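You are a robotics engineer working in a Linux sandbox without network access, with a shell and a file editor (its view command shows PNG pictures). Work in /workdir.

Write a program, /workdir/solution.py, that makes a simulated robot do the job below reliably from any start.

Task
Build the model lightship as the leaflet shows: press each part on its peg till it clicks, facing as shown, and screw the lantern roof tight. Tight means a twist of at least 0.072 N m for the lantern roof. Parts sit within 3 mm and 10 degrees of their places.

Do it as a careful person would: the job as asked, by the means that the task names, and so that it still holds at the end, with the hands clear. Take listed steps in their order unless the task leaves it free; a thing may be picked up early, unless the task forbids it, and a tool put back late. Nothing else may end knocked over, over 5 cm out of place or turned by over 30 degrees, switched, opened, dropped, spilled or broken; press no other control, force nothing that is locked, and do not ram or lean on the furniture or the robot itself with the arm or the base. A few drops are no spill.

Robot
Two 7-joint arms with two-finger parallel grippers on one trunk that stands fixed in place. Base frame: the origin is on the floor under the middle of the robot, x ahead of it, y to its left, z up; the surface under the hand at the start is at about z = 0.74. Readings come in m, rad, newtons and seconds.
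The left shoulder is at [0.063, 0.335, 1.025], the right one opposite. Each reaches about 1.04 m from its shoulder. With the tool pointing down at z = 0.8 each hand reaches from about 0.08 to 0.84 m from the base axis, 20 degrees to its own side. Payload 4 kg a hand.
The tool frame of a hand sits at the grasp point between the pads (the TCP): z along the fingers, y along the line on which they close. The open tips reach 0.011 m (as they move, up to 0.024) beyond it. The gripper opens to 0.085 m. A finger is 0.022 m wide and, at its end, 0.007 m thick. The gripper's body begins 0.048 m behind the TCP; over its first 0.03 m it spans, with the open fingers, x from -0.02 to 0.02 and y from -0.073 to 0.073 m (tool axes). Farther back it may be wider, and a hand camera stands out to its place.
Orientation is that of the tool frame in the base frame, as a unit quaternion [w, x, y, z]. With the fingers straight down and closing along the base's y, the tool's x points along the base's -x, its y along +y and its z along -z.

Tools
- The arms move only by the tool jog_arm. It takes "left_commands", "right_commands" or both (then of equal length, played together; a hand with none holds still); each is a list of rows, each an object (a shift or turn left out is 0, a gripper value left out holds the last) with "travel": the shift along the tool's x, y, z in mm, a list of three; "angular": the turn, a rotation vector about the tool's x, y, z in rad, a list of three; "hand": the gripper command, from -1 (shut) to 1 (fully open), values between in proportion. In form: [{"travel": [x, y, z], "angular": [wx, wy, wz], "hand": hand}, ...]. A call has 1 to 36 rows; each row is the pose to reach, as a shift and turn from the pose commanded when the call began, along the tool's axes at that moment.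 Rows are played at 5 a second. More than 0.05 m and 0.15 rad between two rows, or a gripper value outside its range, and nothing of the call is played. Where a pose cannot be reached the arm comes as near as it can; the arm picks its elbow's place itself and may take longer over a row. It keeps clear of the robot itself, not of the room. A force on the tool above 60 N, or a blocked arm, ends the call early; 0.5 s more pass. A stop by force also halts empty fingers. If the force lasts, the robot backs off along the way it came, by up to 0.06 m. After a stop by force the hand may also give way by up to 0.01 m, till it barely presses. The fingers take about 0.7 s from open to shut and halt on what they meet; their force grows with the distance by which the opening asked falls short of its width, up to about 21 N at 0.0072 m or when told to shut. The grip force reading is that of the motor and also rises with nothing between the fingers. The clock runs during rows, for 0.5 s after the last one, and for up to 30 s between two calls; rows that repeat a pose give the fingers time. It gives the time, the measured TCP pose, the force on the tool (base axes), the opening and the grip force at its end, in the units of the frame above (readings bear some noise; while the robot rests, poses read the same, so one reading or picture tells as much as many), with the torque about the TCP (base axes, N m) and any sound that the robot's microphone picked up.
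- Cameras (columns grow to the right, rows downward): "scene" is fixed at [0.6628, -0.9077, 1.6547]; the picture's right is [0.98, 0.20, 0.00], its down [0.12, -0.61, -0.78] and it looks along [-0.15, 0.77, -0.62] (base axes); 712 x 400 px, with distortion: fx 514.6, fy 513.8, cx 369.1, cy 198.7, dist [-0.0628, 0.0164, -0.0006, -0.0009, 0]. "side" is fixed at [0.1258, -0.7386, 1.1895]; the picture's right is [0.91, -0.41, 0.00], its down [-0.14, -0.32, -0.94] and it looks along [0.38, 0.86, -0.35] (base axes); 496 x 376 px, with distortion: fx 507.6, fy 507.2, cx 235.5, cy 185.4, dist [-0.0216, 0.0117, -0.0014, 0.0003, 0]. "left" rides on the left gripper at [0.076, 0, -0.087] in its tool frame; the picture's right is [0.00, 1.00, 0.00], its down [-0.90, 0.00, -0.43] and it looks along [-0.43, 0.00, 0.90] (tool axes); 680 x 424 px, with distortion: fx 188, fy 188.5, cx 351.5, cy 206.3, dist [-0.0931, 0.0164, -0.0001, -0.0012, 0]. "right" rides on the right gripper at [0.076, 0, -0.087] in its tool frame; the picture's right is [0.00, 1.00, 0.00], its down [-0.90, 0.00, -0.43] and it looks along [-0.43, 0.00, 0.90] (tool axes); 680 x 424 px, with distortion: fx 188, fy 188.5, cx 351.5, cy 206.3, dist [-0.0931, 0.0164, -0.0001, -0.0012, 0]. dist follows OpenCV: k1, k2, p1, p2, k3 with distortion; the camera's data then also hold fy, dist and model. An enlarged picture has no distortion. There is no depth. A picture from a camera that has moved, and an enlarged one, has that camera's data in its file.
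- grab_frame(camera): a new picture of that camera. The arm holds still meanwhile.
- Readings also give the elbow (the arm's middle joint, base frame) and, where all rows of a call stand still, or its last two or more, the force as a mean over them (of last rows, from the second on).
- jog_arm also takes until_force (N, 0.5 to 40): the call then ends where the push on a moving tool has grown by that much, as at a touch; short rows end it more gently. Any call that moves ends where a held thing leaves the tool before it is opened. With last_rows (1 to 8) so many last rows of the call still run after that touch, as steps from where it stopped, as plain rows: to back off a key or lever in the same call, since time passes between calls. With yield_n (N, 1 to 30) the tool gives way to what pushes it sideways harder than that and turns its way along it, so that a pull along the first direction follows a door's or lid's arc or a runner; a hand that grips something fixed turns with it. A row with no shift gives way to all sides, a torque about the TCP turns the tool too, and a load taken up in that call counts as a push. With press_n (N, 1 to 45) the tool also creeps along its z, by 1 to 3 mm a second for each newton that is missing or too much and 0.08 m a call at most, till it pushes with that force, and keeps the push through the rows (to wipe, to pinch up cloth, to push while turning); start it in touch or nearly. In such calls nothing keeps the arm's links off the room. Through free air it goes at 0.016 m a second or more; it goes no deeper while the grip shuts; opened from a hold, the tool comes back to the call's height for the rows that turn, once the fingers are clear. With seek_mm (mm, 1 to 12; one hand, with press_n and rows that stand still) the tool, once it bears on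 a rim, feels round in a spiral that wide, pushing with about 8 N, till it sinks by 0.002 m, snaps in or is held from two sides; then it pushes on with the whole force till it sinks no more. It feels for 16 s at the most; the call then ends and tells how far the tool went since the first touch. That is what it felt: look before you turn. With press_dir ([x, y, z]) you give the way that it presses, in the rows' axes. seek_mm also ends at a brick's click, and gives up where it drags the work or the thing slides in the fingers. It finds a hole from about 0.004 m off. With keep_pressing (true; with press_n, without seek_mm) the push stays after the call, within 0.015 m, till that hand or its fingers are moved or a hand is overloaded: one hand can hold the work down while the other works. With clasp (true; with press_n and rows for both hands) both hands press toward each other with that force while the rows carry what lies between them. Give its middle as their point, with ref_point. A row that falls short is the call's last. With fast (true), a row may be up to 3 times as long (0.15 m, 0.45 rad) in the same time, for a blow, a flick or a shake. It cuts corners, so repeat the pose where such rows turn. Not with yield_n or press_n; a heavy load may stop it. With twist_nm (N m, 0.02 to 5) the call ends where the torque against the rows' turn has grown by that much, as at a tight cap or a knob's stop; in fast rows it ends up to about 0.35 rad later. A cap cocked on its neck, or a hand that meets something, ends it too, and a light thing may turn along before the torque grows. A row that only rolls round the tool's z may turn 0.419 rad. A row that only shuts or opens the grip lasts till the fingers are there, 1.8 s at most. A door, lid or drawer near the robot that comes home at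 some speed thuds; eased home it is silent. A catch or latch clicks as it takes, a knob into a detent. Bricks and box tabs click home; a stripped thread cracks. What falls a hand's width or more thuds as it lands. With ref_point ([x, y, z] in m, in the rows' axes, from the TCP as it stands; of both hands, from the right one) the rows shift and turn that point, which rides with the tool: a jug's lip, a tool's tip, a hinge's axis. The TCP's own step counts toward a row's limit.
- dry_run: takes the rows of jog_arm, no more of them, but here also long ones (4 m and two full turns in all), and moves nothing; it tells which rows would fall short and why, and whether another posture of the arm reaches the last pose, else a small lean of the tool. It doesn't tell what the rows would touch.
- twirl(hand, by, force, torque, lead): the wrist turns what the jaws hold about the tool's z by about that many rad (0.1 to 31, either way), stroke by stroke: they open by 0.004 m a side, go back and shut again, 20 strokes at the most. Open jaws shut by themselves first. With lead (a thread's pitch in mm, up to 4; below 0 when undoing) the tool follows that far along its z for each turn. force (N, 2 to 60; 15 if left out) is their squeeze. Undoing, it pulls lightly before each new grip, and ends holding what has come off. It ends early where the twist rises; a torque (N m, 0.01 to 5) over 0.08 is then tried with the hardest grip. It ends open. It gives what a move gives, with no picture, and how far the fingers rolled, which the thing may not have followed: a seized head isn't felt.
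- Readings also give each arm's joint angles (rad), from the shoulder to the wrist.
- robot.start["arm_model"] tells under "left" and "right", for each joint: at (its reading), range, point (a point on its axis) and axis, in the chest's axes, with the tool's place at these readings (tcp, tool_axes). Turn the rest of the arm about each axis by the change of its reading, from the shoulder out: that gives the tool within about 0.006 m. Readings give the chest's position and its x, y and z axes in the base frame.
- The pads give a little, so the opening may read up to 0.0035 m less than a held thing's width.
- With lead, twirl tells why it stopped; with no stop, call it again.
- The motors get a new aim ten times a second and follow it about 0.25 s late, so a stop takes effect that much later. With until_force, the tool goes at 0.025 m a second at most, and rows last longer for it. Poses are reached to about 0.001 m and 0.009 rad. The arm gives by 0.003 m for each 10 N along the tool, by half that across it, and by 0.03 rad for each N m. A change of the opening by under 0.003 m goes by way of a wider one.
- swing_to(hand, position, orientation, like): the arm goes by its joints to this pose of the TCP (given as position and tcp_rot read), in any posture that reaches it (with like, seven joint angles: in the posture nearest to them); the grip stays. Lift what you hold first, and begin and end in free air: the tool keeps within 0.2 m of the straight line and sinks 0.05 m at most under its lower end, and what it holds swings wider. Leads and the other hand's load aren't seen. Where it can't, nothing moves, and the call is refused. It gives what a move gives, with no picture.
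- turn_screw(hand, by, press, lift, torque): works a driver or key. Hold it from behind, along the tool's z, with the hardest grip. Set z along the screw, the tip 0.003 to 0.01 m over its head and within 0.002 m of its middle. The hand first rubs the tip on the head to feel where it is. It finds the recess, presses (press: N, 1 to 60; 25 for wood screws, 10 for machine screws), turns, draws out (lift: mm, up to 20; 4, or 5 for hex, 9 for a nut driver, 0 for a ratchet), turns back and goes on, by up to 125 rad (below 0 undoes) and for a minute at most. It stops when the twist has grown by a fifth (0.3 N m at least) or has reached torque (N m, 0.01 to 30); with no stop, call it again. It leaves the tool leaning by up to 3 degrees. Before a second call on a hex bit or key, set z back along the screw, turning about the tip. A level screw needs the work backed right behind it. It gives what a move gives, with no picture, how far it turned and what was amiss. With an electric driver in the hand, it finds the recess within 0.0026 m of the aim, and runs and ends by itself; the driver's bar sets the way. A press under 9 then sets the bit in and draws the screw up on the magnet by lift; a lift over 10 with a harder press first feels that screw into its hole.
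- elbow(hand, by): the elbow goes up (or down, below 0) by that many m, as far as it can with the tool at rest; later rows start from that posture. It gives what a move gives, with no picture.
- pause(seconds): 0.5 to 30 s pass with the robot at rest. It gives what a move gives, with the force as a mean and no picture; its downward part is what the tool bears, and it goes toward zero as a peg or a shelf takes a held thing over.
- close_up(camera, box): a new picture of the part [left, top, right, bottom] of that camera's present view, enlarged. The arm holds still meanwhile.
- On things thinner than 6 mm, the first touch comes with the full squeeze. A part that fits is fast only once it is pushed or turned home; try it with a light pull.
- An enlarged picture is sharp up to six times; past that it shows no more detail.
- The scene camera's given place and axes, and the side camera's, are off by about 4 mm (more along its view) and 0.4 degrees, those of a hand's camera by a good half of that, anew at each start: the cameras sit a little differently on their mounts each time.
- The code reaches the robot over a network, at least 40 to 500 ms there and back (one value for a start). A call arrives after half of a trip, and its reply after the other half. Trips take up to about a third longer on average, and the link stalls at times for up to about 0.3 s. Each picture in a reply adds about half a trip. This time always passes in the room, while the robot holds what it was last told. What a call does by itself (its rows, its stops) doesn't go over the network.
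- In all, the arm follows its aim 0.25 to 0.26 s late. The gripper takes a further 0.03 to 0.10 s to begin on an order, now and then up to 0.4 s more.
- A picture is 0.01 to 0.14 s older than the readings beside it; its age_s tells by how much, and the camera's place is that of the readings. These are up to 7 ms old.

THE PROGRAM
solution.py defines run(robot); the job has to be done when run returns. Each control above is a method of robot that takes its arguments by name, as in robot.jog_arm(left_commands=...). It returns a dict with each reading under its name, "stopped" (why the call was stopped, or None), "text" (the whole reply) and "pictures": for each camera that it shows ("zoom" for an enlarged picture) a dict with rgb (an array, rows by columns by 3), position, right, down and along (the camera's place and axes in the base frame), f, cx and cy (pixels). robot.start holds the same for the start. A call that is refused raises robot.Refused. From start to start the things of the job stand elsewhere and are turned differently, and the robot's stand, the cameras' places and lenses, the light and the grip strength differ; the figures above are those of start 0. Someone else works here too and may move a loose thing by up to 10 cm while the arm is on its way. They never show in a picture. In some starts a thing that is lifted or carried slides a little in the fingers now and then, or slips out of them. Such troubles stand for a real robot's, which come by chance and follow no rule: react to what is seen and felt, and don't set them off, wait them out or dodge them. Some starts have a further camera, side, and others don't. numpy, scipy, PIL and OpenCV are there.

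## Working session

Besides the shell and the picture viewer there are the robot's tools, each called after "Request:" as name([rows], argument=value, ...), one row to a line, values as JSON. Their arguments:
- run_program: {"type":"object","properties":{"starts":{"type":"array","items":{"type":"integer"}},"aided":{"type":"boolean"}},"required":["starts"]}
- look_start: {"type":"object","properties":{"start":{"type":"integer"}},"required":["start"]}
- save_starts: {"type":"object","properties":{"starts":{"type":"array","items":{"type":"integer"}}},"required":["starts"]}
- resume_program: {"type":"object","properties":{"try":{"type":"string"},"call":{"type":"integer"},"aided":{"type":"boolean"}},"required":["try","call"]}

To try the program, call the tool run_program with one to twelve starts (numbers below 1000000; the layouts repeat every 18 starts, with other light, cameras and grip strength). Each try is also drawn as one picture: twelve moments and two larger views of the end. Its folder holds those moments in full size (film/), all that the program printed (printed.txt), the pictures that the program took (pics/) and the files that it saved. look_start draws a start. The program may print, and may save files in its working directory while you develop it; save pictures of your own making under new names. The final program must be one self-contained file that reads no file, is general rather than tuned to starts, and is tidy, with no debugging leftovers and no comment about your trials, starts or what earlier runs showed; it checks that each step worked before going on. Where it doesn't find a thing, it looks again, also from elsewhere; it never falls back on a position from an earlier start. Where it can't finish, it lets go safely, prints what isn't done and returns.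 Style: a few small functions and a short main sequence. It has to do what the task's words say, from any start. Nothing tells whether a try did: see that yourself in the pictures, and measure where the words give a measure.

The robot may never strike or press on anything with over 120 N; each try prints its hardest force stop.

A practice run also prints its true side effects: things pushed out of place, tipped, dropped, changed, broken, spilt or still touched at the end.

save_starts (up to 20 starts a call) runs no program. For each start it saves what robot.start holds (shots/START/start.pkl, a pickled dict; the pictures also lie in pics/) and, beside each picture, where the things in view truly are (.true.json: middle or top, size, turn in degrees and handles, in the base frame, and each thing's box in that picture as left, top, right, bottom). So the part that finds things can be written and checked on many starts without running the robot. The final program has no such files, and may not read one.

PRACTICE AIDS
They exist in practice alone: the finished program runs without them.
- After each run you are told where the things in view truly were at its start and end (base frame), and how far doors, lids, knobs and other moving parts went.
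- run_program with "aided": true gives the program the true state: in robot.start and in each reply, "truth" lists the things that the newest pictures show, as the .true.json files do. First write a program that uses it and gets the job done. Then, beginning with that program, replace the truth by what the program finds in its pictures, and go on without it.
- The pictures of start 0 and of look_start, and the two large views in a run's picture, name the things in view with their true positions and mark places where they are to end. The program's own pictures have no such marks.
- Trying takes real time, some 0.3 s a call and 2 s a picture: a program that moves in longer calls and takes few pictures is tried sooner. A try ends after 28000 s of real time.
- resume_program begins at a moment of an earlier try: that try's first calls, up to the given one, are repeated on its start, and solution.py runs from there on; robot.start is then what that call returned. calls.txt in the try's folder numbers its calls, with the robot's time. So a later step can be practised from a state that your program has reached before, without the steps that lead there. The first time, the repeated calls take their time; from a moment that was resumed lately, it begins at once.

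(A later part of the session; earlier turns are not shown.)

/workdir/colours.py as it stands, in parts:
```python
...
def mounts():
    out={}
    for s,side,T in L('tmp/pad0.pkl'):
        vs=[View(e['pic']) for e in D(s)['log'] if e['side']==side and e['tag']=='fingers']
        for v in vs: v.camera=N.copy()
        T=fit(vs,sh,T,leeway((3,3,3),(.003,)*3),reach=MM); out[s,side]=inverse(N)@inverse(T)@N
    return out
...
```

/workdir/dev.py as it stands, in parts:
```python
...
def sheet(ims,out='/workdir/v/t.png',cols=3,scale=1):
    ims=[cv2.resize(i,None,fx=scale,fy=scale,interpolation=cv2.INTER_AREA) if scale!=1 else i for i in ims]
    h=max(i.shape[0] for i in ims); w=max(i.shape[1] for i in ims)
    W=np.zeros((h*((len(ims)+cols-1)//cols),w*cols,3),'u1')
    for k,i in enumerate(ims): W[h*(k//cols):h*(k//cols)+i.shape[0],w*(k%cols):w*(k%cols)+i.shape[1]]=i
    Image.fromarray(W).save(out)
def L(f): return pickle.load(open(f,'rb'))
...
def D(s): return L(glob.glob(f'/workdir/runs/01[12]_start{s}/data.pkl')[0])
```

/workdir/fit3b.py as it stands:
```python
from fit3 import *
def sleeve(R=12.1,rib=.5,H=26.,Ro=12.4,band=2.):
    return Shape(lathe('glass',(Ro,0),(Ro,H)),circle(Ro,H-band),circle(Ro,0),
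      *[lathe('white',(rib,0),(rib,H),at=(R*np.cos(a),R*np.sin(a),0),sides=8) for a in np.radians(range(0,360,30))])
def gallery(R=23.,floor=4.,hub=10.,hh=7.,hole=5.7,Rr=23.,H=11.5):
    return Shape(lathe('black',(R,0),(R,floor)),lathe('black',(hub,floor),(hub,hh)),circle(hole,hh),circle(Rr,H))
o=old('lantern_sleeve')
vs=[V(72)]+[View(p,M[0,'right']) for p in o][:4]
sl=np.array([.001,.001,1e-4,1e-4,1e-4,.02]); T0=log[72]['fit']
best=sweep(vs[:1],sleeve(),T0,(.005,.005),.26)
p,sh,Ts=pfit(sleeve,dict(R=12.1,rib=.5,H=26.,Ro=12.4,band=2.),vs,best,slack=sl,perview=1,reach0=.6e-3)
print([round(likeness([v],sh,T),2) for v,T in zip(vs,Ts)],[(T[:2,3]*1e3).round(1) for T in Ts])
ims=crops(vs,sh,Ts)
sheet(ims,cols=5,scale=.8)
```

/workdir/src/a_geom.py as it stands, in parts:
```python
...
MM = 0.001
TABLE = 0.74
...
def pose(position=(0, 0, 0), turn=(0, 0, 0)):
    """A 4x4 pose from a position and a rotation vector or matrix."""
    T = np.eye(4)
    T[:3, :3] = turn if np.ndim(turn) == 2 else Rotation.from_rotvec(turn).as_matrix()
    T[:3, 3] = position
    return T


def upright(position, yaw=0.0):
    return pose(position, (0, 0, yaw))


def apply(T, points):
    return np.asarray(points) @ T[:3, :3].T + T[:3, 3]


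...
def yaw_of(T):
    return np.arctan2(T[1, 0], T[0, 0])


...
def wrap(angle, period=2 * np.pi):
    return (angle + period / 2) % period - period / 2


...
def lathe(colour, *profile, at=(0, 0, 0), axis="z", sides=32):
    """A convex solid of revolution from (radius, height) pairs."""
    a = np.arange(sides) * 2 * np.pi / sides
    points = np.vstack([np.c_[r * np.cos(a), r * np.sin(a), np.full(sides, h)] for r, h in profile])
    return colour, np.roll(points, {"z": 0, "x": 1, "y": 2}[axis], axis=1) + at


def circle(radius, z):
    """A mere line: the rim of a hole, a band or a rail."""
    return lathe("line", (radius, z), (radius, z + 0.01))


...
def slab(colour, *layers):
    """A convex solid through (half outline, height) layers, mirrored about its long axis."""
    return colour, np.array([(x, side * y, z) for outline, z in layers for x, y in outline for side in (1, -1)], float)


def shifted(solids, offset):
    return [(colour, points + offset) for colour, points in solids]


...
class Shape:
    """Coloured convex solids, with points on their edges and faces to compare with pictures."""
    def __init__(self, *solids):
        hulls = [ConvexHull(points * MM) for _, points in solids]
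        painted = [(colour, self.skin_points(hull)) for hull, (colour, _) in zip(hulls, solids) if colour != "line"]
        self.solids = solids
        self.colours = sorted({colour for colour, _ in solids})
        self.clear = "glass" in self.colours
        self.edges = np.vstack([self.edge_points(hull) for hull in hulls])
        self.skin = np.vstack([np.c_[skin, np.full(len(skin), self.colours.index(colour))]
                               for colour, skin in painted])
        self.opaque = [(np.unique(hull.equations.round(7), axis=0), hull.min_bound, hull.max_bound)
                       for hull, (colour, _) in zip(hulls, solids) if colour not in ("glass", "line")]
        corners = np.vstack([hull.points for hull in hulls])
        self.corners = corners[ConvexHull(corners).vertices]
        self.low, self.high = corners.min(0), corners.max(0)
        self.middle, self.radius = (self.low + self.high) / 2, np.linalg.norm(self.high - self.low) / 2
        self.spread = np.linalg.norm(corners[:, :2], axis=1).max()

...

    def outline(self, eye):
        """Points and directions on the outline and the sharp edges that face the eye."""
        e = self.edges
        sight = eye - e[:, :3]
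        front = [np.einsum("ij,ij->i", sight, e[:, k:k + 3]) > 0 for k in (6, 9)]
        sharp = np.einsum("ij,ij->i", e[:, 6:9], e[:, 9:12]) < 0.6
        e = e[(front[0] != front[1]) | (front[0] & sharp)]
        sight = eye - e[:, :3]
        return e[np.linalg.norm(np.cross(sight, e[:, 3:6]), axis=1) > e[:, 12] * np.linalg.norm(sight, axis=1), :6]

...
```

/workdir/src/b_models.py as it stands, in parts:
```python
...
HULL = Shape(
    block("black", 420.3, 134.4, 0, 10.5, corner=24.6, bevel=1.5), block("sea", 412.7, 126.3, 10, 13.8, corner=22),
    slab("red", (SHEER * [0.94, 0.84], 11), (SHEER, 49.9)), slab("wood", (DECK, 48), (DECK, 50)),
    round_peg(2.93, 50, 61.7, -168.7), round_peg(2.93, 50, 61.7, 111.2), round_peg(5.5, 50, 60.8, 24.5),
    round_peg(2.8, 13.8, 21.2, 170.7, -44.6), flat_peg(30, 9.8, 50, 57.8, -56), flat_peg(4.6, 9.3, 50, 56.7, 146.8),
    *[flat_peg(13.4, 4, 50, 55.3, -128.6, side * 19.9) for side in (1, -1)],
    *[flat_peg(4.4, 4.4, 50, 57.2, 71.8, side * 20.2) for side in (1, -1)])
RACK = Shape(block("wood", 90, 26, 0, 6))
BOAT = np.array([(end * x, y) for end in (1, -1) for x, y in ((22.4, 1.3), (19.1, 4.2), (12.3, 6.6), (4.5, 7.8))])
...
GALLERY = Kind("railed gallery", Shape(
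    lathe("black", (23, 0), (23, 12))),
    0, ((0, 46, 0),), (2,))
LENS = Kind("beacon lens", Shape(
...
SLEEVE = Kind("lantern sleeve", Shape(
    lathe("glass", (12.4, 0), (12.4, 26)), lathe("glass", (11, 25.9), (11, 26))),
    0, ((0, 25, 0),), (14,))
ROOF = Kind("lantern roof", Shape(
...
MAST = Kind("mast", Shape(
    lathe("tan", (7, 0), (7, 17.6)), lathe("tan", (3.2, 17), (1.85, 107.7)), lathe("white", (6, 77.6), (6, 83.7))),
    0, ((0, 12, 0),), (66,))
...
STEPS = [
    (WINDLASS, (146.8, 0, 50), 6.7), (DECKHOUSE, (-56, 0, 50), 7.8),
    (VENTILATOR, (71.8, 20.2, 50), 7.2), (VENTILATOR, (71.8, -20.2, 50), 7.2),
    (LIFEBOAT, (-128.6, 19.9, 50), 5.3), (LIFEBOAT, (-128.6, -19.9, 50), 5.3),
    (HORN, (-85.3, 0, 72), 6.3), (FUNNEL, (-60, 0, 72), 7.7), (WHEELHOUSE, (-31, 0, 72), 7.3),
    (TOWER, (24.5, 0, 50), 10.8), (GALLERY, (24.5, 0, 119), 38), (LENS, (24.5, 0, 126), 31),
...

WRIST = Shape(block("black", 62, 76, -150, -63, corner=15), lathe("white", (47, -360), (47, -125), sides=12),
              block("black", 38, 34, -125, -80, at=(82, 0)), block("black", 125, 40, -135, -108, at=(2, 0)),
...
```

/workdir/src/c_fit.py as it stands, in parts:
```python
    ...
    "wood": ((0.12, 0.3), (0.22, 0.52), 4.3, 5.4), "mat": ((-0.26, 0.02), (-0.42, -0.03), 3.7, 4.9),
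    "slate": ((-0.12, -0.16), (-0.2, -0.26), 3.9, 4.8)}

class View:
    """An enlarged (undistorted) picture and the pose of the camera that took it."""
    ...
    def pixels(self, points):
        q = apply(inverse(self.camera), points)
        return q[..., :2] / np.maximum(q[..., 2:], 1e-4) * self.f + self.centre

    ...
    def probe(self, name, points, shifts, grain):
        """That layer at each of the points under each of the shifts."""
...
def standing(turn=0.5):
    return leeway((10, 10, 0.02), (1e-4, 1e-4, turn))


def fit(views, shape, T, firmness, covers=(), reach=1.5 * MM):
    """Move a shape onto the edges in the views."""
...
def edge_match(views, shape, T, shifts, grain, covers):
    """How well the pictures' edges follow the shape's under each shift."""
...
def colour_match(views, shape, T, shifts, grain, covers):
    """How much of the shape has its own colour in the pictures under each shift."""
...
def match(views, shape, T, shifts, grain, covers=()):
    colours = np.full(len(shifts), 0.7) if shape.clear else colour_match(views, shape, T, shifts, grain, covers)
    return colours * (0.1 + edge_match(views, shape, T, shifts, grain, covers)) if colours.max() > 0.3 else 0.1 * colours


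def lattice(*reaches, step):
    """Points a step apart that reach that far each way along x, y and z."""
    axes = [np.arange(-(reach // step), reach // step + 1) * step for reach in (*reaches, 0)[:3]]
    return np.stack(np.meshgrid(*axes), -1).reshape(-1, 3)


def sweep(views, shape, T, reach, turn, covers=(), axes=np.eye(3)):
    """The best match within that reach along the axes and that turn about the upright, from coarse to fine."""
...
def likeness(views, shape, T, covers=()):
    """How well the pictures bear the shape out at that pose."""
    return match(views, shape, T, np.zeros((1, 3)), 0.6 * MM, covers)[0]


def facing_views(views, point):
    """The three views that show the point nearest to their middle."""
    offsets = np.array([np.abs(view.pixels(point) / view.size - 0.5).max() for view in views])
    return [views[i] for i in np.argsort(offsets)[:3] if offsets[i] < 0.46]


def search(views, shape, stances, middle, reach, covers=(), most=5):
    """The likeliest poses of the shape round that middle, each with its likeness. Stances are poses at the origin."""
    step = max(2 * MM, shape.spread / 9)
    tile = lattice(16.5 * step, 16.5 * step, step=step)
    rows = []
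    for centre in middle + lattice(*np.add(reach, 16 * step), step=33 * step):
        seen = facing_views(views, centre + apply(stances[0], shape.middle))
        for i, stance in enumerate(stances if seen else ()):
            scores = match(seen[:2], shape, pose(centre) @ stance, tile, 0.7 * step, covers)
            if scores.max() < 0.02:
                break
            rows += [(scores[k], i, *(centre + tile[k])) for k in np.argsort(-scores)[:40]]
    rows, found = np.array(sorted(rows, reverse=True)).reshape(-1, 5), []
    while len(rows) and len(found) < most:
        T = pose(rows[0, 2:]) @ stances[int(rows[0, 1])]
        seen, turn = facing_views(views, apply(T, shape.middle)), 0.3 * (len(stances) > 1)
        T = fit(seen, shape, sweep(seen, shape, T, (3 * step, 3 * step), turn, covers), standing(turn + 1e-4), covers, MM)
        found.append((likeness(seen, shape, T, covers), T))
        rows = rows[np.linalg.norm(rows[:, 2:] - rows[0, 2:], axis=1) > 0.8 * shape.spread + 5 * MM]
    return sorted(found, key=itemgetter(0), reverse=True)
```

View /workdir/v/t.png

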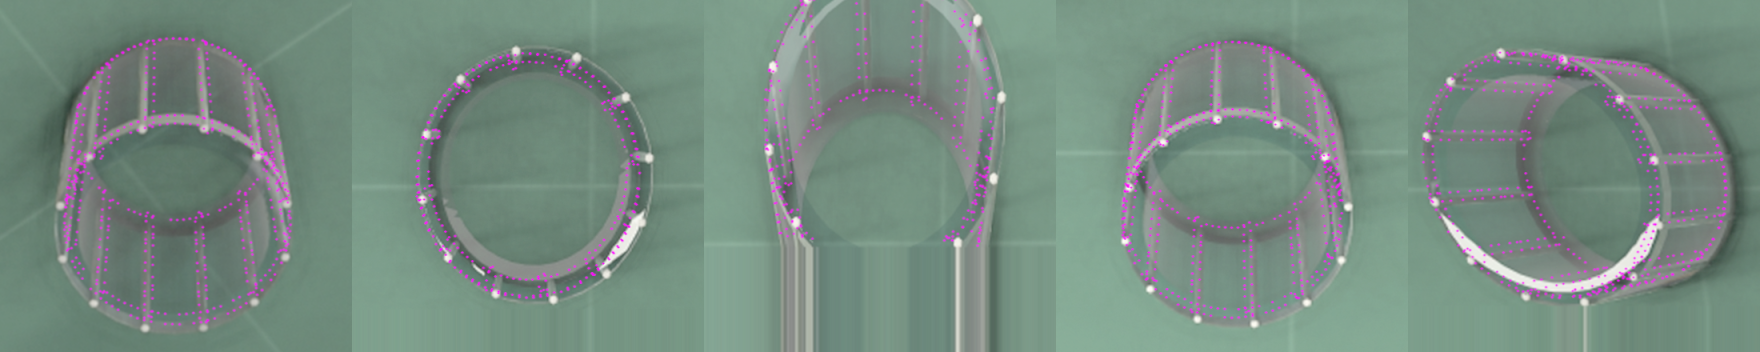

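```bash
cd /workdir && sed -i "s/R=12.1,/R=12.6,/g; s/Ro=12.4/Ro=12.7/g" fit3b.py && python fit3b.py | tail -3; python - <<'E'
s=open('/workdir/src/b_models.py').read()
s=s.replace('''    lathe("black", (23, 0), (23, 12))),
''','''    lathe("black", (23, 0), (23, 3.8)), lathe("black", (10, 3), (10, 6.5)), circle(5.6, 6.5), circle(23, 11.2)),
''')
s=s.replace('''    lathe("glass", (12.4, 0), (12.4, 26)), lathe("glass", (11, 25.9), (11, 26))),
    0, ((0, 25, 0),), (14,))''','''    lathe("glass", (12.7, 0), (12.7, 26)), circle(12.7, 0), circle(12.7, 24),
    *[lathe("white", (0.5, 0), (0.5, 26), at=(12.5 * np.cos(a), 12.5 * np.sin(a), 0), sides=6)
      for a in np.radians(range(15, 360, 30))]),
    np.pi / 6, ((0, 25, 0),), (14,))''')
s=s.replace('''WRIST = Shape(''','''PAD = [(side * (6 + 4.9 * np.cos(a)), 6 + 4.9 * np.sin(a)) for side in (1, -1) for a in np.linspace(0, np.pi / 2, 7)]
OPEN_PADS = Shape(*[("black", np.array([(x, side * y, z) for x, z in PAD + [(10.9, -26.4), (-10.9, -26.4)] for y in ys]))
                    for side in (1, -1) for ys in ((42.6, 44.1), (42.6, 49.25))])
WRIST = Shape(''')
open('/workdir/src/b_models.py','w').write(s)
E
cat > tsearch.py <<'E'
exec(open('dev.py').read())
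M=L('tmp/mounts.pkl'); poses=L('tmp/poses.pkl')
KINDS=list(dict.fromkeys(k for k,_,_ in STEPS))
def stances(k): return [upright((0,0,TABLE+(.006 if k is MAST else 0)),a) for a in np.arange(0,k.period-.01,np.pi/12)] or [upright((0,0,TABLE+(.006 if k is MAST else 0)))]
for s in map(int,sys.argv[1:]):
    vs=[View(e['pic'],M[s,e['side']]) for e in D(s)['log'] if e['tag']=='survey']
    t0=time.time(); H=search(vs,HULL,[upright((0,0,TABLE),a) for a in np.radians(range(0,360,15))],np.array([.55,.05,0]),(.1,.1),most=2)
    tr=poses[s][0][1]; out=f'{s} hull {H[0][0]:.2f}/{H[-1][0]:.2f} d{((H[0][1]-tr)[:2,3]*1e3).round(1)} {np.degrees(wrap(yaw_of(H[0][1])-yaw_of(tr))):.1f} {time.time()-t0:.0f}s'
    res={}
    for k in KINDS:
        t1=time.time(); F=search(vs,k.shape,stances(k),np.array([.56,.08,0]),(.36,.44),most=5); res[k.name]=F
        tr=[T for n,T in poses[s] if n.endswith(k.name)]; o=''
        for sc,T in F[:4]:
            d=[np.linalg.norm((T-t)[:2,3]) for t in tr]
            if d and min(d)<.006:
                dy=np.degrees(wrap(yaw_of(T)-yaw_of(tr[np.argmin(d)]),k.period)) if k.period>1 else 0
                o+=f' *{sc*100:.0f}'+(f'({min(d)*1e3:.0f}mm,{dy:.0f})' if min(d)>.003 or abs(dy)>8 else '')
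            else: o+=f' {sc*100:.0f}'
        out+=f' |{k.name.split()[-1][:5]}{o}'
    print(out,f'{time.time()-t0:.0f}s',flush=True); pickle.dump((H,res),open(f'tmp/found{s}.pkl','wb'))
E
export OMP_NUM_THREADS=1 OPENBLAS_NUM_THREADS=1; (python tsearch.py 0 2 4 > tmp/a.txt &  python tsearch.py 1 3 6 > tmp/b.txt; wait); cat tmp/a.txt tmp/b.txt
```

```text
{'R': 12.71, 'rib': 0.48, 'H': 26.0, 'Ro': 12.73, 'band': 1.92} 
   pose [403.458  23.099 740.06 ] -110.59 support [0.4, 0.21, 0.29, 0.26, 0.29]
[np.float64(0.38), np.float64(0.23), np.float64(0.34), np.float64(0.33), np.float64(0.38)] [array([403.5,  23.1]), array([403.3,  23.2]), array([403.8,  23.2]), array([403.4,  23.1]), array([403.6,  23.5])]
0 hull 0.57/0.02 d[0.7 0.4] 0.4 4s |windl *42 25 23 20 |deckh *63 24 24 24 |venti *60 *58 48 48 |lifeb *91 *84 37 2 |horn *43 40 33 33 |funne *32 10 3 2 |wheel *88 43 41 38 |tower *60 17 7 3 |galle *56 17 15 15 |lens *67 19 14 14 |sleev 33 22 21 16 |roof *82 26 14 13 |buoy 67 |mast 61 *61 17 9 103s
2 hull 0.37/0.08 d[-0.  26.2] 180.0 4s |windl *41 24 23 21 |deckh *63 22 21 16 |venti *63 *54 37 35 |lifeb *93 *90 30 28 |horn *57 27 23 22 |funne *35 10 9 3 |wheel *92 34 30 29 |tower *58 14 12 3 |galle *60 19 17 14 |lens *73 14 13 11 |sleev 29 29 27 23 |roof *88 26 19 15 |buoy 61 |mast *60 54 24 24 107s
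4 hull 0.60/0.02 d[-0.7  0.9] 0.1 5s |windl *44 26 22 22 |deckh *61 25 24 24 |venti *72 59 38 36 |lifeb *93 *79 39 |horn *55 26 21 20 |funne *36 9 9 9 |wheel *88 39 33 31 |tower *59 14 8 7 |galle *70 19 18 18 |lens *61 24 *19(5mm,0) 14 |sleev 38 38 33 28 |roof *84 28 15 2 |buoy 57 |mast 56 *55 15 14 120s
1 hull 0.37/0.03 d[1.4 0.6] -179.9 5s |windl *42 25 23 22 |deckh *74 33 26 18 |venti *66 *64 38 36 |lifeb *86 *83 |horn *66 21 18 15 |funne *36 11 10 3 |wheel *94 33 31 30 |tower *79 20 8 3 |galle *63 17 17 17 |lens *62 17 13 10 |sleev 29 28 27 26 |roof *76 39 9 1 |buoy 66 |mast *62 52 25 6 104sTraceback (most recent call last):
  File "/workdir/tsearch.py", line 8, in <module>
    tr=poses[s][0][1]; out=f'{s} hull {H[0][0]:.2f}/{H[-1][0]:.2f} d{((H[0][1]-tr)[:2,3]*1e3).round(1)} {np.degrees(wrap(yaw_of(H[0][1])-yaw_of(tr))):.1f} {time.time()-t0:.0f}s'
                                       ~^^^
IndexError: list index out of range
```

```bash
cd /workdir && sed -i 's/lathe("white", (0.5, 0), (0.5, 26), at=(12.5 \* np.cos(a), 12.5 \* np.sin(a), 0)/lathe("white", (0.5, 0), (0.5, 26), at=(12.7 * np.cos(a), 12.7 * np.sin(a), 0)/' src/b_models.py && cat > tmp/l.py <<'E'
exec(open('dev.py').read())
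M=L('tmp/mounts.pkl'); poses=L('tmp/poses.pkl')
def crop(v,T,h=32):
    c=v.pixels(T[:3,3]+[0,0,.013]); return cv2.resize(cv2.getRectSubPix(v.rgb,(2*h,2*h),tuple(c.astype(float))),(150,150),interpolation=cv2.INTER_CUBIC)
ims=[]
for s in range(18):
    vs=[View(e['pic'],M[s,e['side']]) for e in D(s)['log'] if e['tag']=='survey']
    T=[T for n,T in poses[s] if 'sleeve' in n][0]; f=facing_views(vs,T[:3,3])
    ims+=[crop(v,T) for v in (f+f)[:2]]
    Tb=sweep(f,SLEEVE.shape,T,(.003,.003),.26)
    print(s,len(f),round(likeness(f,SLEEVE.shape,Tb),2),end='; ')
for s in (0,1,2,4):
    vs=[View(e['pic'],M[s,e['side']]) for e in D(s)['log'] if e['tag']=='survey']
    ims+=[crop(facing_views(vs,T[:3,3])[0],T) for sc,T in L(f'tmp/found{s}.pkl')[1]['lantern sleeve'][:3]]
sheet(ims,cols=12)
E
python tmp/l.py
```

```text
0 3 0.21; 1 2 0.22; 2 2 0.26; 3 3 0.26; 4 3 0.2; 5 2 0.26; 6 3 0.3; 7 2 0.26; 8 2 0.26; 9 3 0.24; 10 2 0.22; 11 2 0.19; 12 3 0.2; 13 3 0.2; 14 3 0.21; 15 2 0.21; 16 1 0.27; 17 3 0.21; 
```

View /workdir/v/t.png

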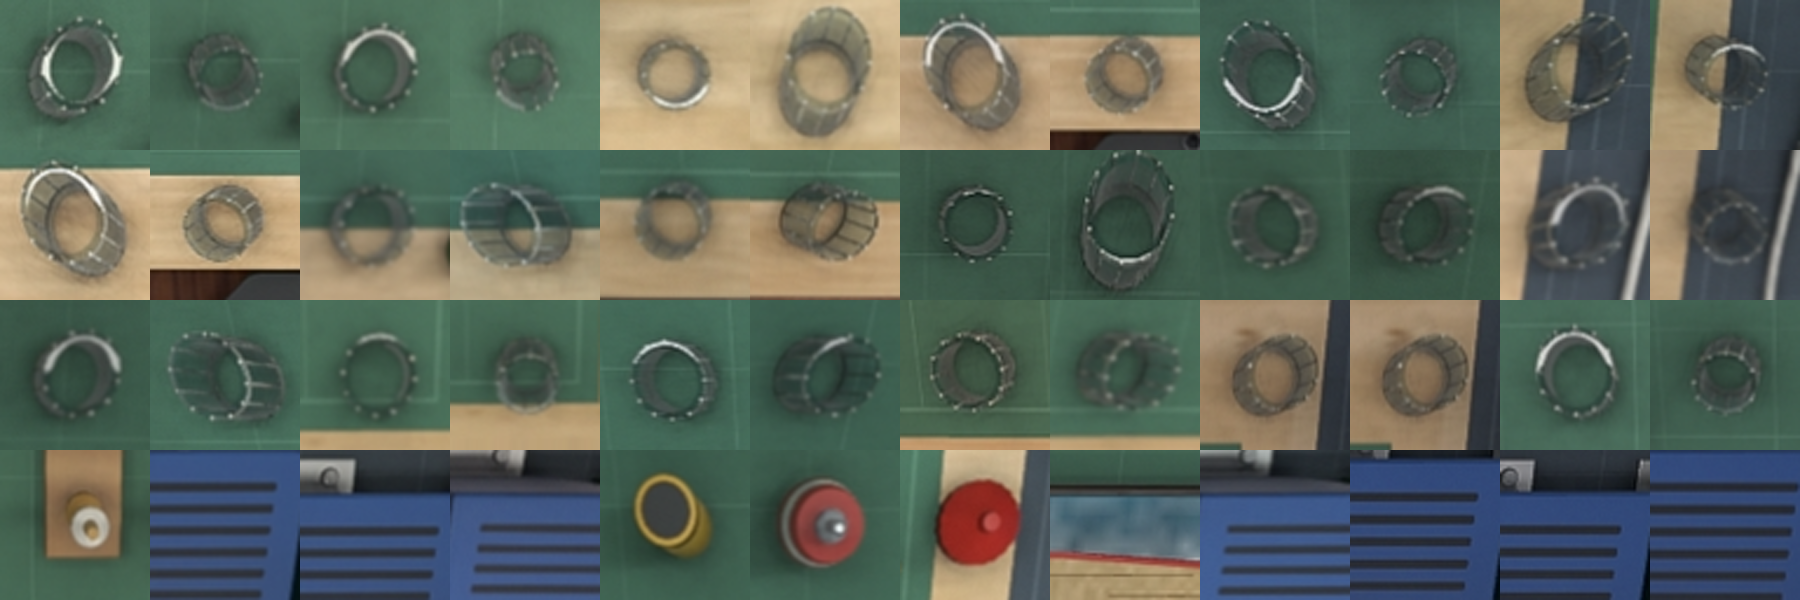

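```bash
cd /workdir && python - <<'E'
s=open('src/a_geom.py').read()
s=s.replace('''        self.clear = "glass" in self.colours
''','')
s=s.replace('''        self.skin = np.vstack([np.c_[skin, np.full(len(skin), self.colours.index(colour))]
                               for colour, skin in painted])
''','''        self.skin = np.vstack([np.c_[skin, np.full(len(skin), self.colours.index(colour))]
                               [(colour != "glass") | (np.abs(skin[:, 5]) < 0.5)] for colour, skin in painted])
''')
open('src/a_geom.py','w').write(s)
s=open('src/b_models.py').read()
s=s.replace('lathe("white", (0.5, 0), (0.5, 26)','lathe("line", (0.5, 0), (0.5, 26)')
open('src/b_models.py','w').write(s)
s=open('src/c_fit.py').read()
s=s.replace('''    "slate": ((''','''    "glass": ((-0.17, 0), (0.08, 0.22), 3.8, 5.1), "slate": ((''')
s=s.replace('''np.full(len(shifts), 0.7) if shape.clear else ''','')
a=s.index('def search(')
s=s[:a]+'''def search(views, shape, stances, middle, reach, possible, covers=(), most=5):
    """The likeliest poses of the shape at the possible spots round that middle, each with its likeness.

    Stances are its ways to stand, as poses over the base frame's origin.
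    """
    step = max(2 * MM, shape.spread / 9)
    tile, rows = lattice(16.5 * step, 16.5 * step, step=step), []
    for centre in middle + lattice(*np.add(reach, 16 * step), step=33 * step):
        shifts = tile[possible(centre + tile)]
        seen = facing_views(views, centre + apply(stances[0], shape.middle))[:2]
        for i, stance in enumerate(stances if seen and len(shifts) else ()):
            scores = match(seen, shape, pose(centre) @ stance, shifts, 0.7 * step, covers)
            if i == 0 and scores.max() < 0.03:
                break
            rows += [(scores[k], i, *(centre + shifts[k])) for k in np.argsort(-scores)[:40]]
    rows, found = np.array(sorted(rows, reverse=True)).reshape(-1, 5), []
    around = 2.2 * shape.spread * np.array([upright((0, 0, 0), a)[:3, 0] for a in np.arange(8) * np.pi / 4])
    while len(rows) and len(found) < most:
        T = pose(rows[0, 2:]) @ stances[int(rows[0, 1])]
        seen, turn = facing_views(views, apply(T, shape.middle)), 0.3 * (len(stances) > 1)
        T = fit(seen, shape, sweep(seen, shape, T, (3 * step,) * 2, turn, covers), standing(turn + 1e-4), covers, MM)
        found.append((likeness(seen, shape, T, covers) * (1 - colour_match(seen, shape, T, around, step, covers).mean()), T))
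        rows = rows[np.linalg.norm(rows[:, 2:] - rows[0, 2:], axis=1) > 0.8 * shape.spread + 5 * MM]
    return sorted(found, key=itemgetter(0), reverse=True)
'''
open('src/c_fit.py','w').write(s)
E
cat > tground.py <<'E'
exec(open('dev.py').read())
M=L('tmp/mounts.pkl'); poses=L('tmp/poses.pkl')
CELL=0.005; MID=np.array([.6,.1,TABLE])
ims=[]
for s in map(int,sys.argv[1:]):
    vs=[View(e['pic'],M[s,e['side']]) for e in D(s)['log'] if e['tag']=='survey']
    cells=lattice(.45,.6,step=CELL); shp=(len(np.unique(cells[:,1])),-1)
    def at(z,names): 
        return np.max([v.probe(c,np.array([MID+[0,0,z]]),cells[:32000],0.003)[0] for v in vs for c in names],0)
    cells=lattice(.42,.56,step=0.006); shp=(len(np.unique(cells[:,1])),-1)
    G=[at(0,[c]).reshape(shp) for c in('wood','mat','slate')]
    free=np.array([at(z,['wood','mat','slate']).reshape(shp)>.6 for z in np.arange(0,.31,.01)])
    H=np.where(free.any(0),free.argmax(0),40)
    a=(np.dstack(G)*255).astype('u1'); b=cv2.applyColorMap((H*6).astype('u1'),cv2.COLORMAP_TURBO)[...,::-1].copy()
    for im in (a,b):
        im=cv2.resize(im,None,fx=2,fy=2,interpolation=cv2.INTER_NEAREST)
        for n,T in poses[s]: cv2.circle(im,(int((T[0,3]-MID[0]+.42)/.003),int((T[1,3]-MID[1]+.56)/.003)),2,(255,255,255),-1)
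        ims.append(im.transpose(1,0,2)[::-1,::-1])
sheet(ims,cols=4,scale=1.15)
E
time python tground.py 0 2 6 8 10 13 14 16
```

```text
real	0m55.708s
user	0m53.990s
sys	0m1.493s
```

View /workdir/v/t.png

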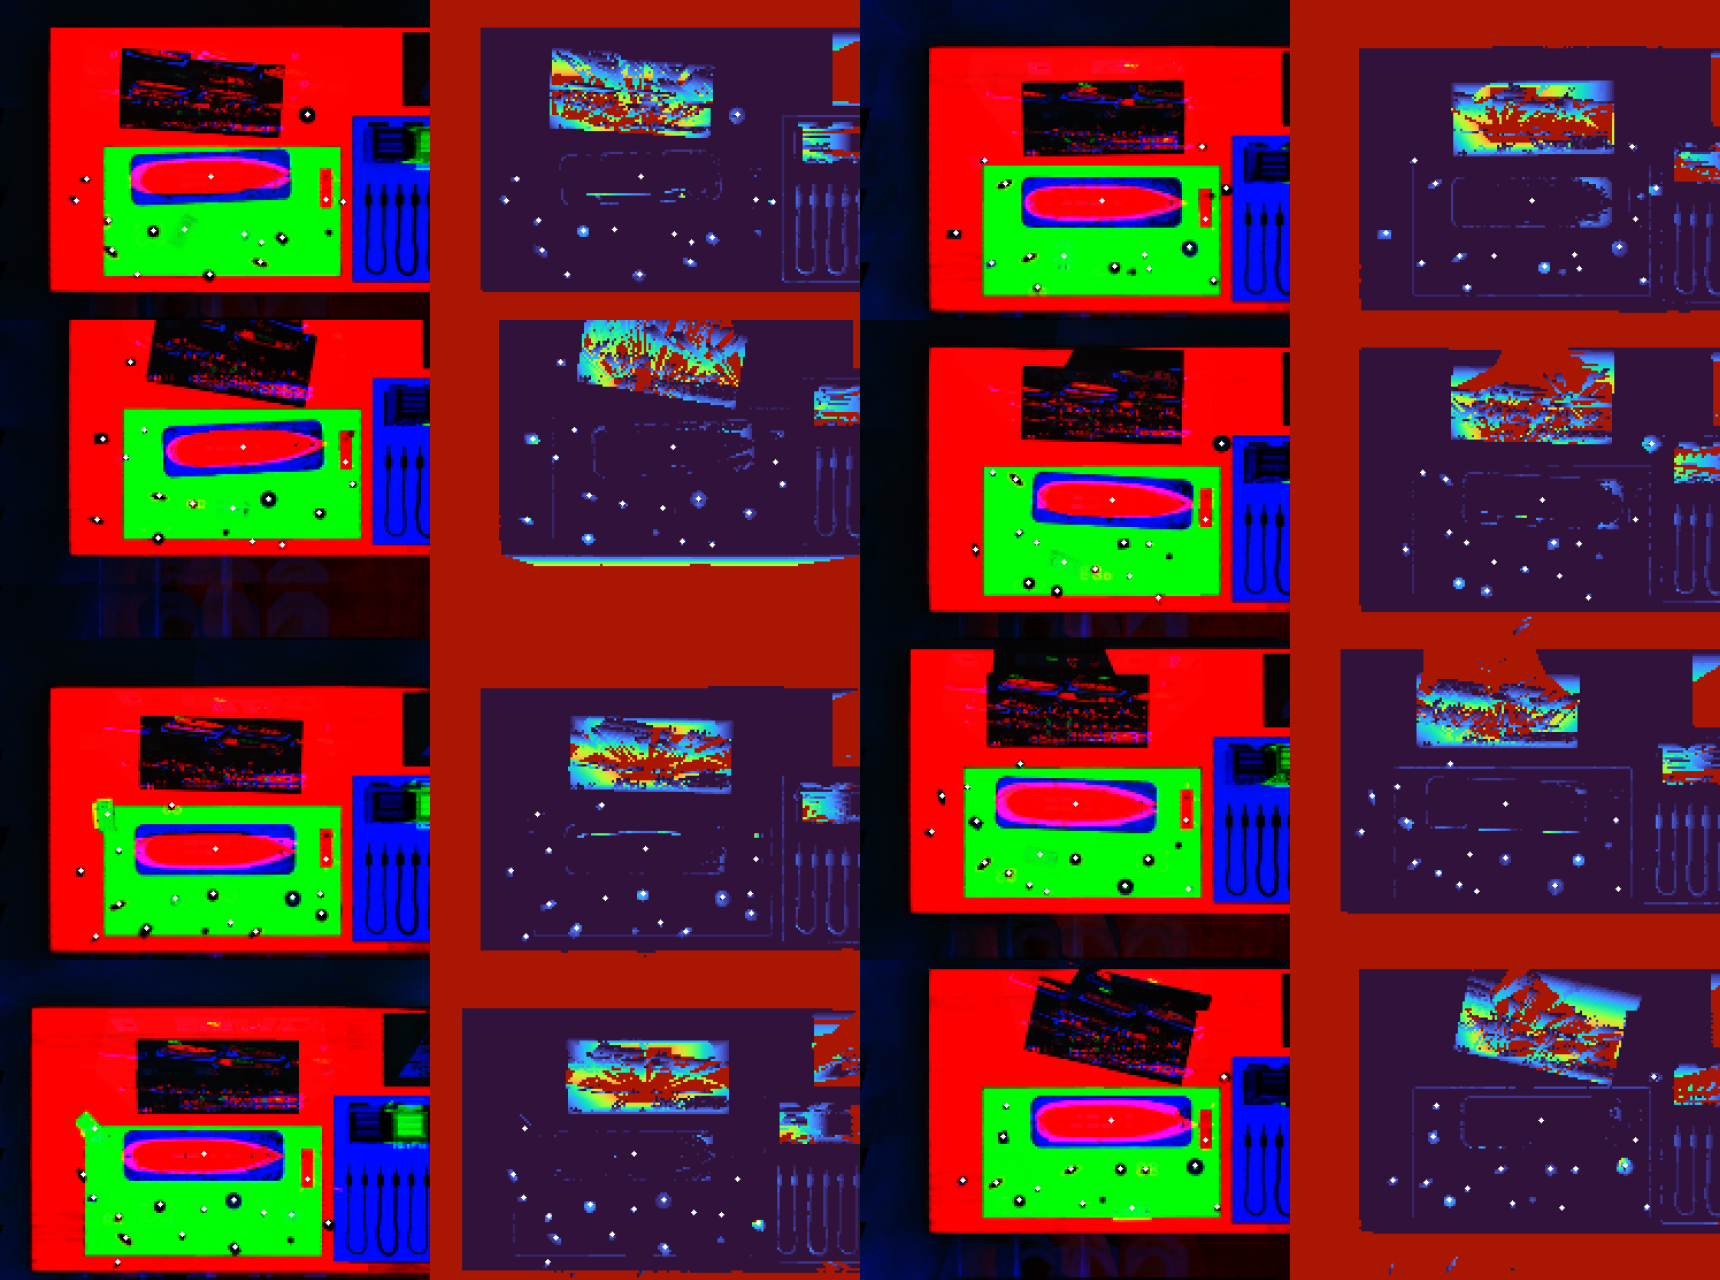

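```bash
cd /workdir && python - <<'E'
s=open('src/b_models.py').read()
s=s.replace('''RACK = Shape(''','''LEAFLET = Shape(slab("white", ([(0, 215), (196, 215)], 0), ([(0, 215)], 3), ([(150, 215), (154, 215)], 265)))
RACK = Shape(''')
open('src/b_models.py','w').write(s)
s=open('src/a_geom.py').read()
s=s.replace('''        self.corners = corners[ConvexHull(corners).vertices]
''','''        self.outer = ConvexHull(corners)
        self.corners = corners[self.outer.vertices]
''')
s=s.replace('''    def outline(self, eye):''','''    def encloses(self, points, margin):
        return (points @ self.outer.equations[:, :3].T + self.outer.equations[:, 3]).max(-1) < margin

    def outline(self, eye):''')
open('src/a_geom.py','w').write(s)
E
cat > src/e_scene.py <<'E'


# ---------------------------------------------------------------- what stands where

MIDDLE, REACH, CELL = np.array([0.6, 0.1, 0]), (0.42, 0.56), 6 * MM


@dataclass(eq=False)
class Thing:
    shape: Shape
    pose: np.ndarray
    kind: Kind = None

    def box(self, margin):
        """The corners of a box round it."""
        return apply(self.pose, list(product(*zip(self.shape.low - margin, self.shape.high + margin))))

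    def points(self):
        return apply(self.pose, np.vstack([self.shape.skin[:, :3], self.shape.edges[::3, :3]]))

    def stands_on(self, spots, margin):
        """Which of the spots on the table it takes up."""
        outline = ConvexHull(apply(self.pose, self.shape.corners)[:, :2]).equations
        return (spots[..., :2] @ outline[:, :2].T + outline[:, 2]).max(-1) < margin


def standing_ways(kind):
    foot = TABLE + (RACK.high[2] if kind is MAST else 0)
    return [upright((0, 0, foot), yaw) for yaw in np.arange(0, kind.period - 0.01, np.pi / 12)] or [upright((0, 0, foot))]


def locate(views, shape, guesses, reach, turn):
    """The pose of a large thing on the table, from rough guesses at it."""
    poses = [fit(views, shape, sweep(views, shape, guess, reach, turn), standing()) for guess in guesses]
    return max(poses, key=lambda T: likeness(views, shape, T))


class Scene:
    """The ship as built so far, the loose parts, and all else that is in the way."""

    def __init__(self, views):
        guesses = [upright(MIDDLE + [0, 0, TABLE], yaw) for yaw in (-np.pi / 2, np.pi / 2)]
        self.ship = Thing(HULL, locate(views, HULL, guesses, (0.2, 0.2), np.pi / 2))
        behind = upright(self.ship.pose[:3, 3] + [0.12, 0, 0])
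        self.leaflet = Thing(LEAFLET, locate(views, LEAFLET, [behind], (0.08, 0.12), 0.4))
        self.parts, self.racks = [], []
        self.map_table(views)

    def map_table(self, views):
        """Find where the table is bare, and put up points for the walls, cards and boxes that bound it."""
        shifts = lattice(*REACH, step=CELL)
        cells = (MIDDLE + shifts).reshape(len(np.unique(shifts[:, 1])), -1, 3)
        bare = np.max([view.probe(colour, np.array([MIDDLE + [0, 0, TABLE]]), shifts, CELL / 2)[0]
                       for view in views for colour in ("wood", "mat", "slate")], 0).reshape(cells.shape[:2]) > 0.6
        blocked = cv2.morphologyEx(np.uint8(~bare), cv2.MORPH_CLOSE, np.ones((3, 3)))
        self.blocked = cv2.morphologyEx(blocked, cv2.MORPH_OPEN, np.ones((9, 9))) > 0
        self.blocked |= self.leaflet.stands_on(cells, 0)
        near, self.wall = cells[~self.blocked, 0].min(), cells[~self.blocked, 1].max()
        things = self.blocked & (cells[..., 0] > near + 0.03) & ~self.leaflet.stands_on(cells, 0.025)
        count, labels, sizes, _ = cv2.connectedComponentsWithStats(np.uint8(things))
        tall = things & (sizes[labels, cv2.CC_STAT_WIDTH] * CELL > 0.16)
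        rim = things & ~cv2.erode(np.uint8(things), np.ones((3, 3))).astype(bool)
        layers = [cells[rim & (tall | (z < 0.09))] + [0, 0, TABLE + z] for z in np.arange(0, 0.45, 0.01)]
        self.clutter = np.vstack(layers + [cells[things & ~tall] + [0, 0, TABLE + 0.085]])

    def vacant(self, spots, margin=4 * MM, but=None):
        """Which of the spots are on the table and not taken up by anything known."""
        column, row = (np.round((spots - MIDDLE)[:, :2] / CELL) + np.array(self.blocked.shape[::-1]) // 2).astype(int).T
        vacant = ~self.blocked[row.clip(0, len(self.blocked) - 1), column.clip(0, self.blocked.shape[1] - 1)]
        for thing in self.things(but):
            if vacant.any() and np.linalg.norm((spots - thing.pose[:3, 3])[:, :2], axis=1).min() < 2 * thing.shape.radius + margin:
                vacant &= ~thing.stands_on(spots, margin)
        return vacant

    def things(self, but=None):
        return [thing for thing in [self.ship, self.leaflet, *self.parts] if thing is not but]

    def obstacles(self, but=None):
        points = np.vstack([self.clutter] + [thing.points() for thing in self.things(but) + self.racks])
        return points[np.unique((points / (3 * MM)).round() @ [1e6, 1e3, 1], return_index=True)[1]]

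    def covers(self, but=None):
        return [(thing.shape, thing.pose) for thing in self.things(but)]

    def build(self, part, place):
        self.parts.remove(part)
        self.ship.shape = Shape(*self.ship.shape.solids, *shifted(part.shape.solids, place))
E
cat > tsearch.py <<'E'
exec(open('dev.py').read())
M=L('tmp/mounts.pkl'); poses=L('tmp/poses.pkl')
KINDS=sorted({k for k,_,_ in STEPS},key=lambda k:(k is SLEEVE,-k.shape.radius))
for s in map(int,sys.argv[1:]):
    vs=[View(e['pic'],M[s,e['side']]) for e in D(s)['log'] if e['tag']=='survey']
    t0=time.time(); sc=Scene(vs); H=sc.ship.pose
    tr=poses[s][0][1]; out=f'{s} hull {likeness(vs,HULL,H):.2f} d{((H-tr)[:2,3]*1e3).round(1)} {np.degrees(wrap(yaw_of(H)-yaw_of(tr))):.1f} leaf {likeness(vs,LEAFLET,sc.leaflet.pose):.2f} wall {sc.wall:.2f} {time.time()-t0:.0f}s'
    for k in KINDS:
        n=sum(kk is k for kk,_,_ in STEPS)
        t1=time.time(); F=search(vs,k.shape,standing_ways(k),MIDDLE,REACH,sc.vacant,most=n+2)
        sc.parts+=[Thing(k.shape,T,k) for _,T in F[:n]]
        tr=[T for n,T in poses[s] if n.endswith(k.name)]; o=''
        for score,T in F[:n+1]:
            d=[np.linalg.norm((T-t)[:2,3]) for t in tr]
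            if d and min(d)<.006:
                dy=np.degrees(wrap(yaw_of(T)-yaw_of(tr[np.argmin(d)]),k.period)) if k.period>1 else 0
                o+=f' *{score*100:.0f}'+(f'({min(d)*1e3:.0f}mm,{dy:.0f})' if min(d)>.0035 or abs(dy)>10 else '')
            else: o+=f' {score*100:.0f}'
        out+=f' |{k.name.split()[-1][:2]}{o}'+(f' [{time.time()-t1:.0f}s]' if time.time()-t1>10 else '')
    print(out,f'{time.time()-t0:.0f}s',flush=True)
    pickle.dump(dict(ship=H,leaflet=sc.leaflet.pose,parts=[(p.kind.name,p.pose) for p in sc.parts],blocked=sc.blocked,clutter=sc.clutter,wall=sc.wall),open(f'tmp/found{s}.pkl','wb'))
E
export OMP_NUM_THREADS=1 OPENBLAS_NUM_THREADS=1; (python tsearch.py 0 2 4 8 > tmp/a.txt &  python tsearch.py 1 3 6 16 > tmp/b.txt; wait); cat tmp/a.txt tmp/b.txt
```

```text
0 hull 0.55 d[0.3 0.8] 0.2 leaf 0.58 wall 0.53 25s |to *57 16 |ma *56 55 6 |de *34 18 [11s] |ga *56 7 |fu *30 15 |li *91 *84 27 |ro *81 13 |wh *86 17 [14s] |ho *43 15 |bu 64 16 |ve *58 *55 33 [30s] |wi *42 15 |le *66 |sl *24 16 116s
2 hull 0.71 d[-0.1 -0.1] -0.0 leaf 0.52 wall 0.48 28s |to *55 14 |ma *52 48 18 |de *50 17 |ga *59 19 |fu *33 7 |li *93 *90 26 |ro *87 18 |wh *82 34 |ho *57 26 |bu 59 26 |ve *62 *53 44 [26s] |wi *40 28 |le *72 *26(4mm,0) |sl 23 *21 103s
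4 hull 0.66 d[-0.8 -0.6] 0.1 leaf 0.59 wall 0.53 27s |to *56 13 |ma 53 *52 10 |de *54 24 |ga *69 6 |fu *35 13 |li *93 *79 23 |ro *84 14 |wh *84 17 [14s] |ho *55 21 |bu 55 |ve *77 *70 26 [30s] |wi *44 14 |le *60 |sl *23 19 113s
8 hull 0.66 d[ 1.1 -0.8] -0.1 leaf 0.58 wall 0.48 29s |to *60 16 |ma 57 *49 31 |de *32(2mm,-180) 16 |ga *66 10 |fu *35 6 |li *95 *78 21 |ro *82 19 |wh *87 37 |ho *55 11 |bu 62 |ve *66 *62 23 [21s] |wi *46 15 |le *68 *24(5mm,0) |sl *27 20 94s
1 hull 0.68 d[1.4 0.1] 0.1 leaf 0.49 wall 0.48 25s |to *79 20 |ma *51 45 *16 |de *69 22 |ga *61 0 |fu *35 8 |li *86 *82 30 |ro *75 12 |wh *91 31 [13s] |ho *66 19 |bu 63 |ve *65 *62 38 [29s] |wi *41 22 [11s] |le *62 *25(5mm,0) |sl *26 25 110s
3 hull 0.70 d[ 0.6 -0.8] 0.4 leaf 0.63 wall 0.48 27s |to *68 52 |ma 58 *53 10 |de *53 18 |ga *61 14 |fu *32 |li *92 *87 42 |ro *97 10 |wh *82 26 |ho *57 17 |bu |ve *58 *49 18 [17s] |wi *42 7 |le *67 |sl *27 14 87s
6 hull 0.72 d[ 0.7 -1.2] -0.2 leaf 0.57 wall 0.48 27s |to 60 *52 |ma 61 *56 8 |de *48 26 |ga *62 10 |fu *33 |li *93 *89 31 |ro 28 11 |wh *89 23 |ho *58 19 |bu 58 15 |ve *71 *50 18 [20s] |wi *40 14 |le *77 *22(5mm,0) |sl *29 14 95s
16 hull 0.62 d[-0.  -0.2] 0.2 leaf 0.59 wall 0.48 27s |to *61 12 |ma 53 *53 2 |de *49 22 |ga *64 7 |fu *36 7 |li *88 *87 38 |ro *87 8 |wh *90 23 [10s] |ho *58 14 |bu 60 |ve *60 *57 21 [23s] |wi *46 16 |le *70 *24(4mm,0) |sl 28 27 102s
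```

```bash
cd /workdir && cat > tmp/l.py <<'E'
exec(open('dev.py').read())
M=L('tmp/mounts.pkl'); poses=L('tmp/poses.pkl')
def crop(v,T,h=40):
    c=v.pixels(T[:3,3]+[0,0,.013]); return cv2.resize(cv2.getRectSubPix(v.rgb,(2*h,2*h),tuple(c.astype(float))),(170,170),interpolation=cv2.INTER_CUBIC)
ims=[]
for s in (2,16):
    vs=[View(e['pic'],M[s,e['side']]) for e in D(s)['log'] if e['tag']=='survey']
    T=[T for n,T in L(f'tmp/found{s}.pkl')['parts'] if 'sleeve' in n][0]; print(T[:3,3]); ims+=[crop(v,T) for v in facing_views(vs,T[:3,3])[:2]]
    T=[T for n,T in poses[s] if 'sleeve' in n][0]; f=facing_views(vs,T[:3,3]); T=sweep(f,SLEEVE.shape,T,(.003,.003),.26); ims+=[crop(f[0],T)]
    print(colour_match(f,SLEEVE.shape,T,np.zeros((1,3)),.0006,()),edge_match(f,SLEEVE.shape,T,np.zeros((1,3)),.0006,()),L(f'tmp/found{s}.pkl')['blocked'][int(round((T[1,3]-.1)/CELL))+93,int(round((T[0,3]-.6)/CELL))+69])
sheet(ims,cols=6,out='v/a.png')
vs=[View(e['pic'],M[3,e['side']]) for e in D(3)['log'] if e['tag']=='survey']
sheet([np.array(Image.open('v/a.png')),np.hstack([vs[10].rgb,vs[6].rgb])],cols=1)
E
python tmp/l.py
```

```text
[ 0.635 -0.462  0.74 ]
[0.997] [0.257] False
[ 0.319 -0.412  0.74 ]
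[0.98] [0.276] False
```

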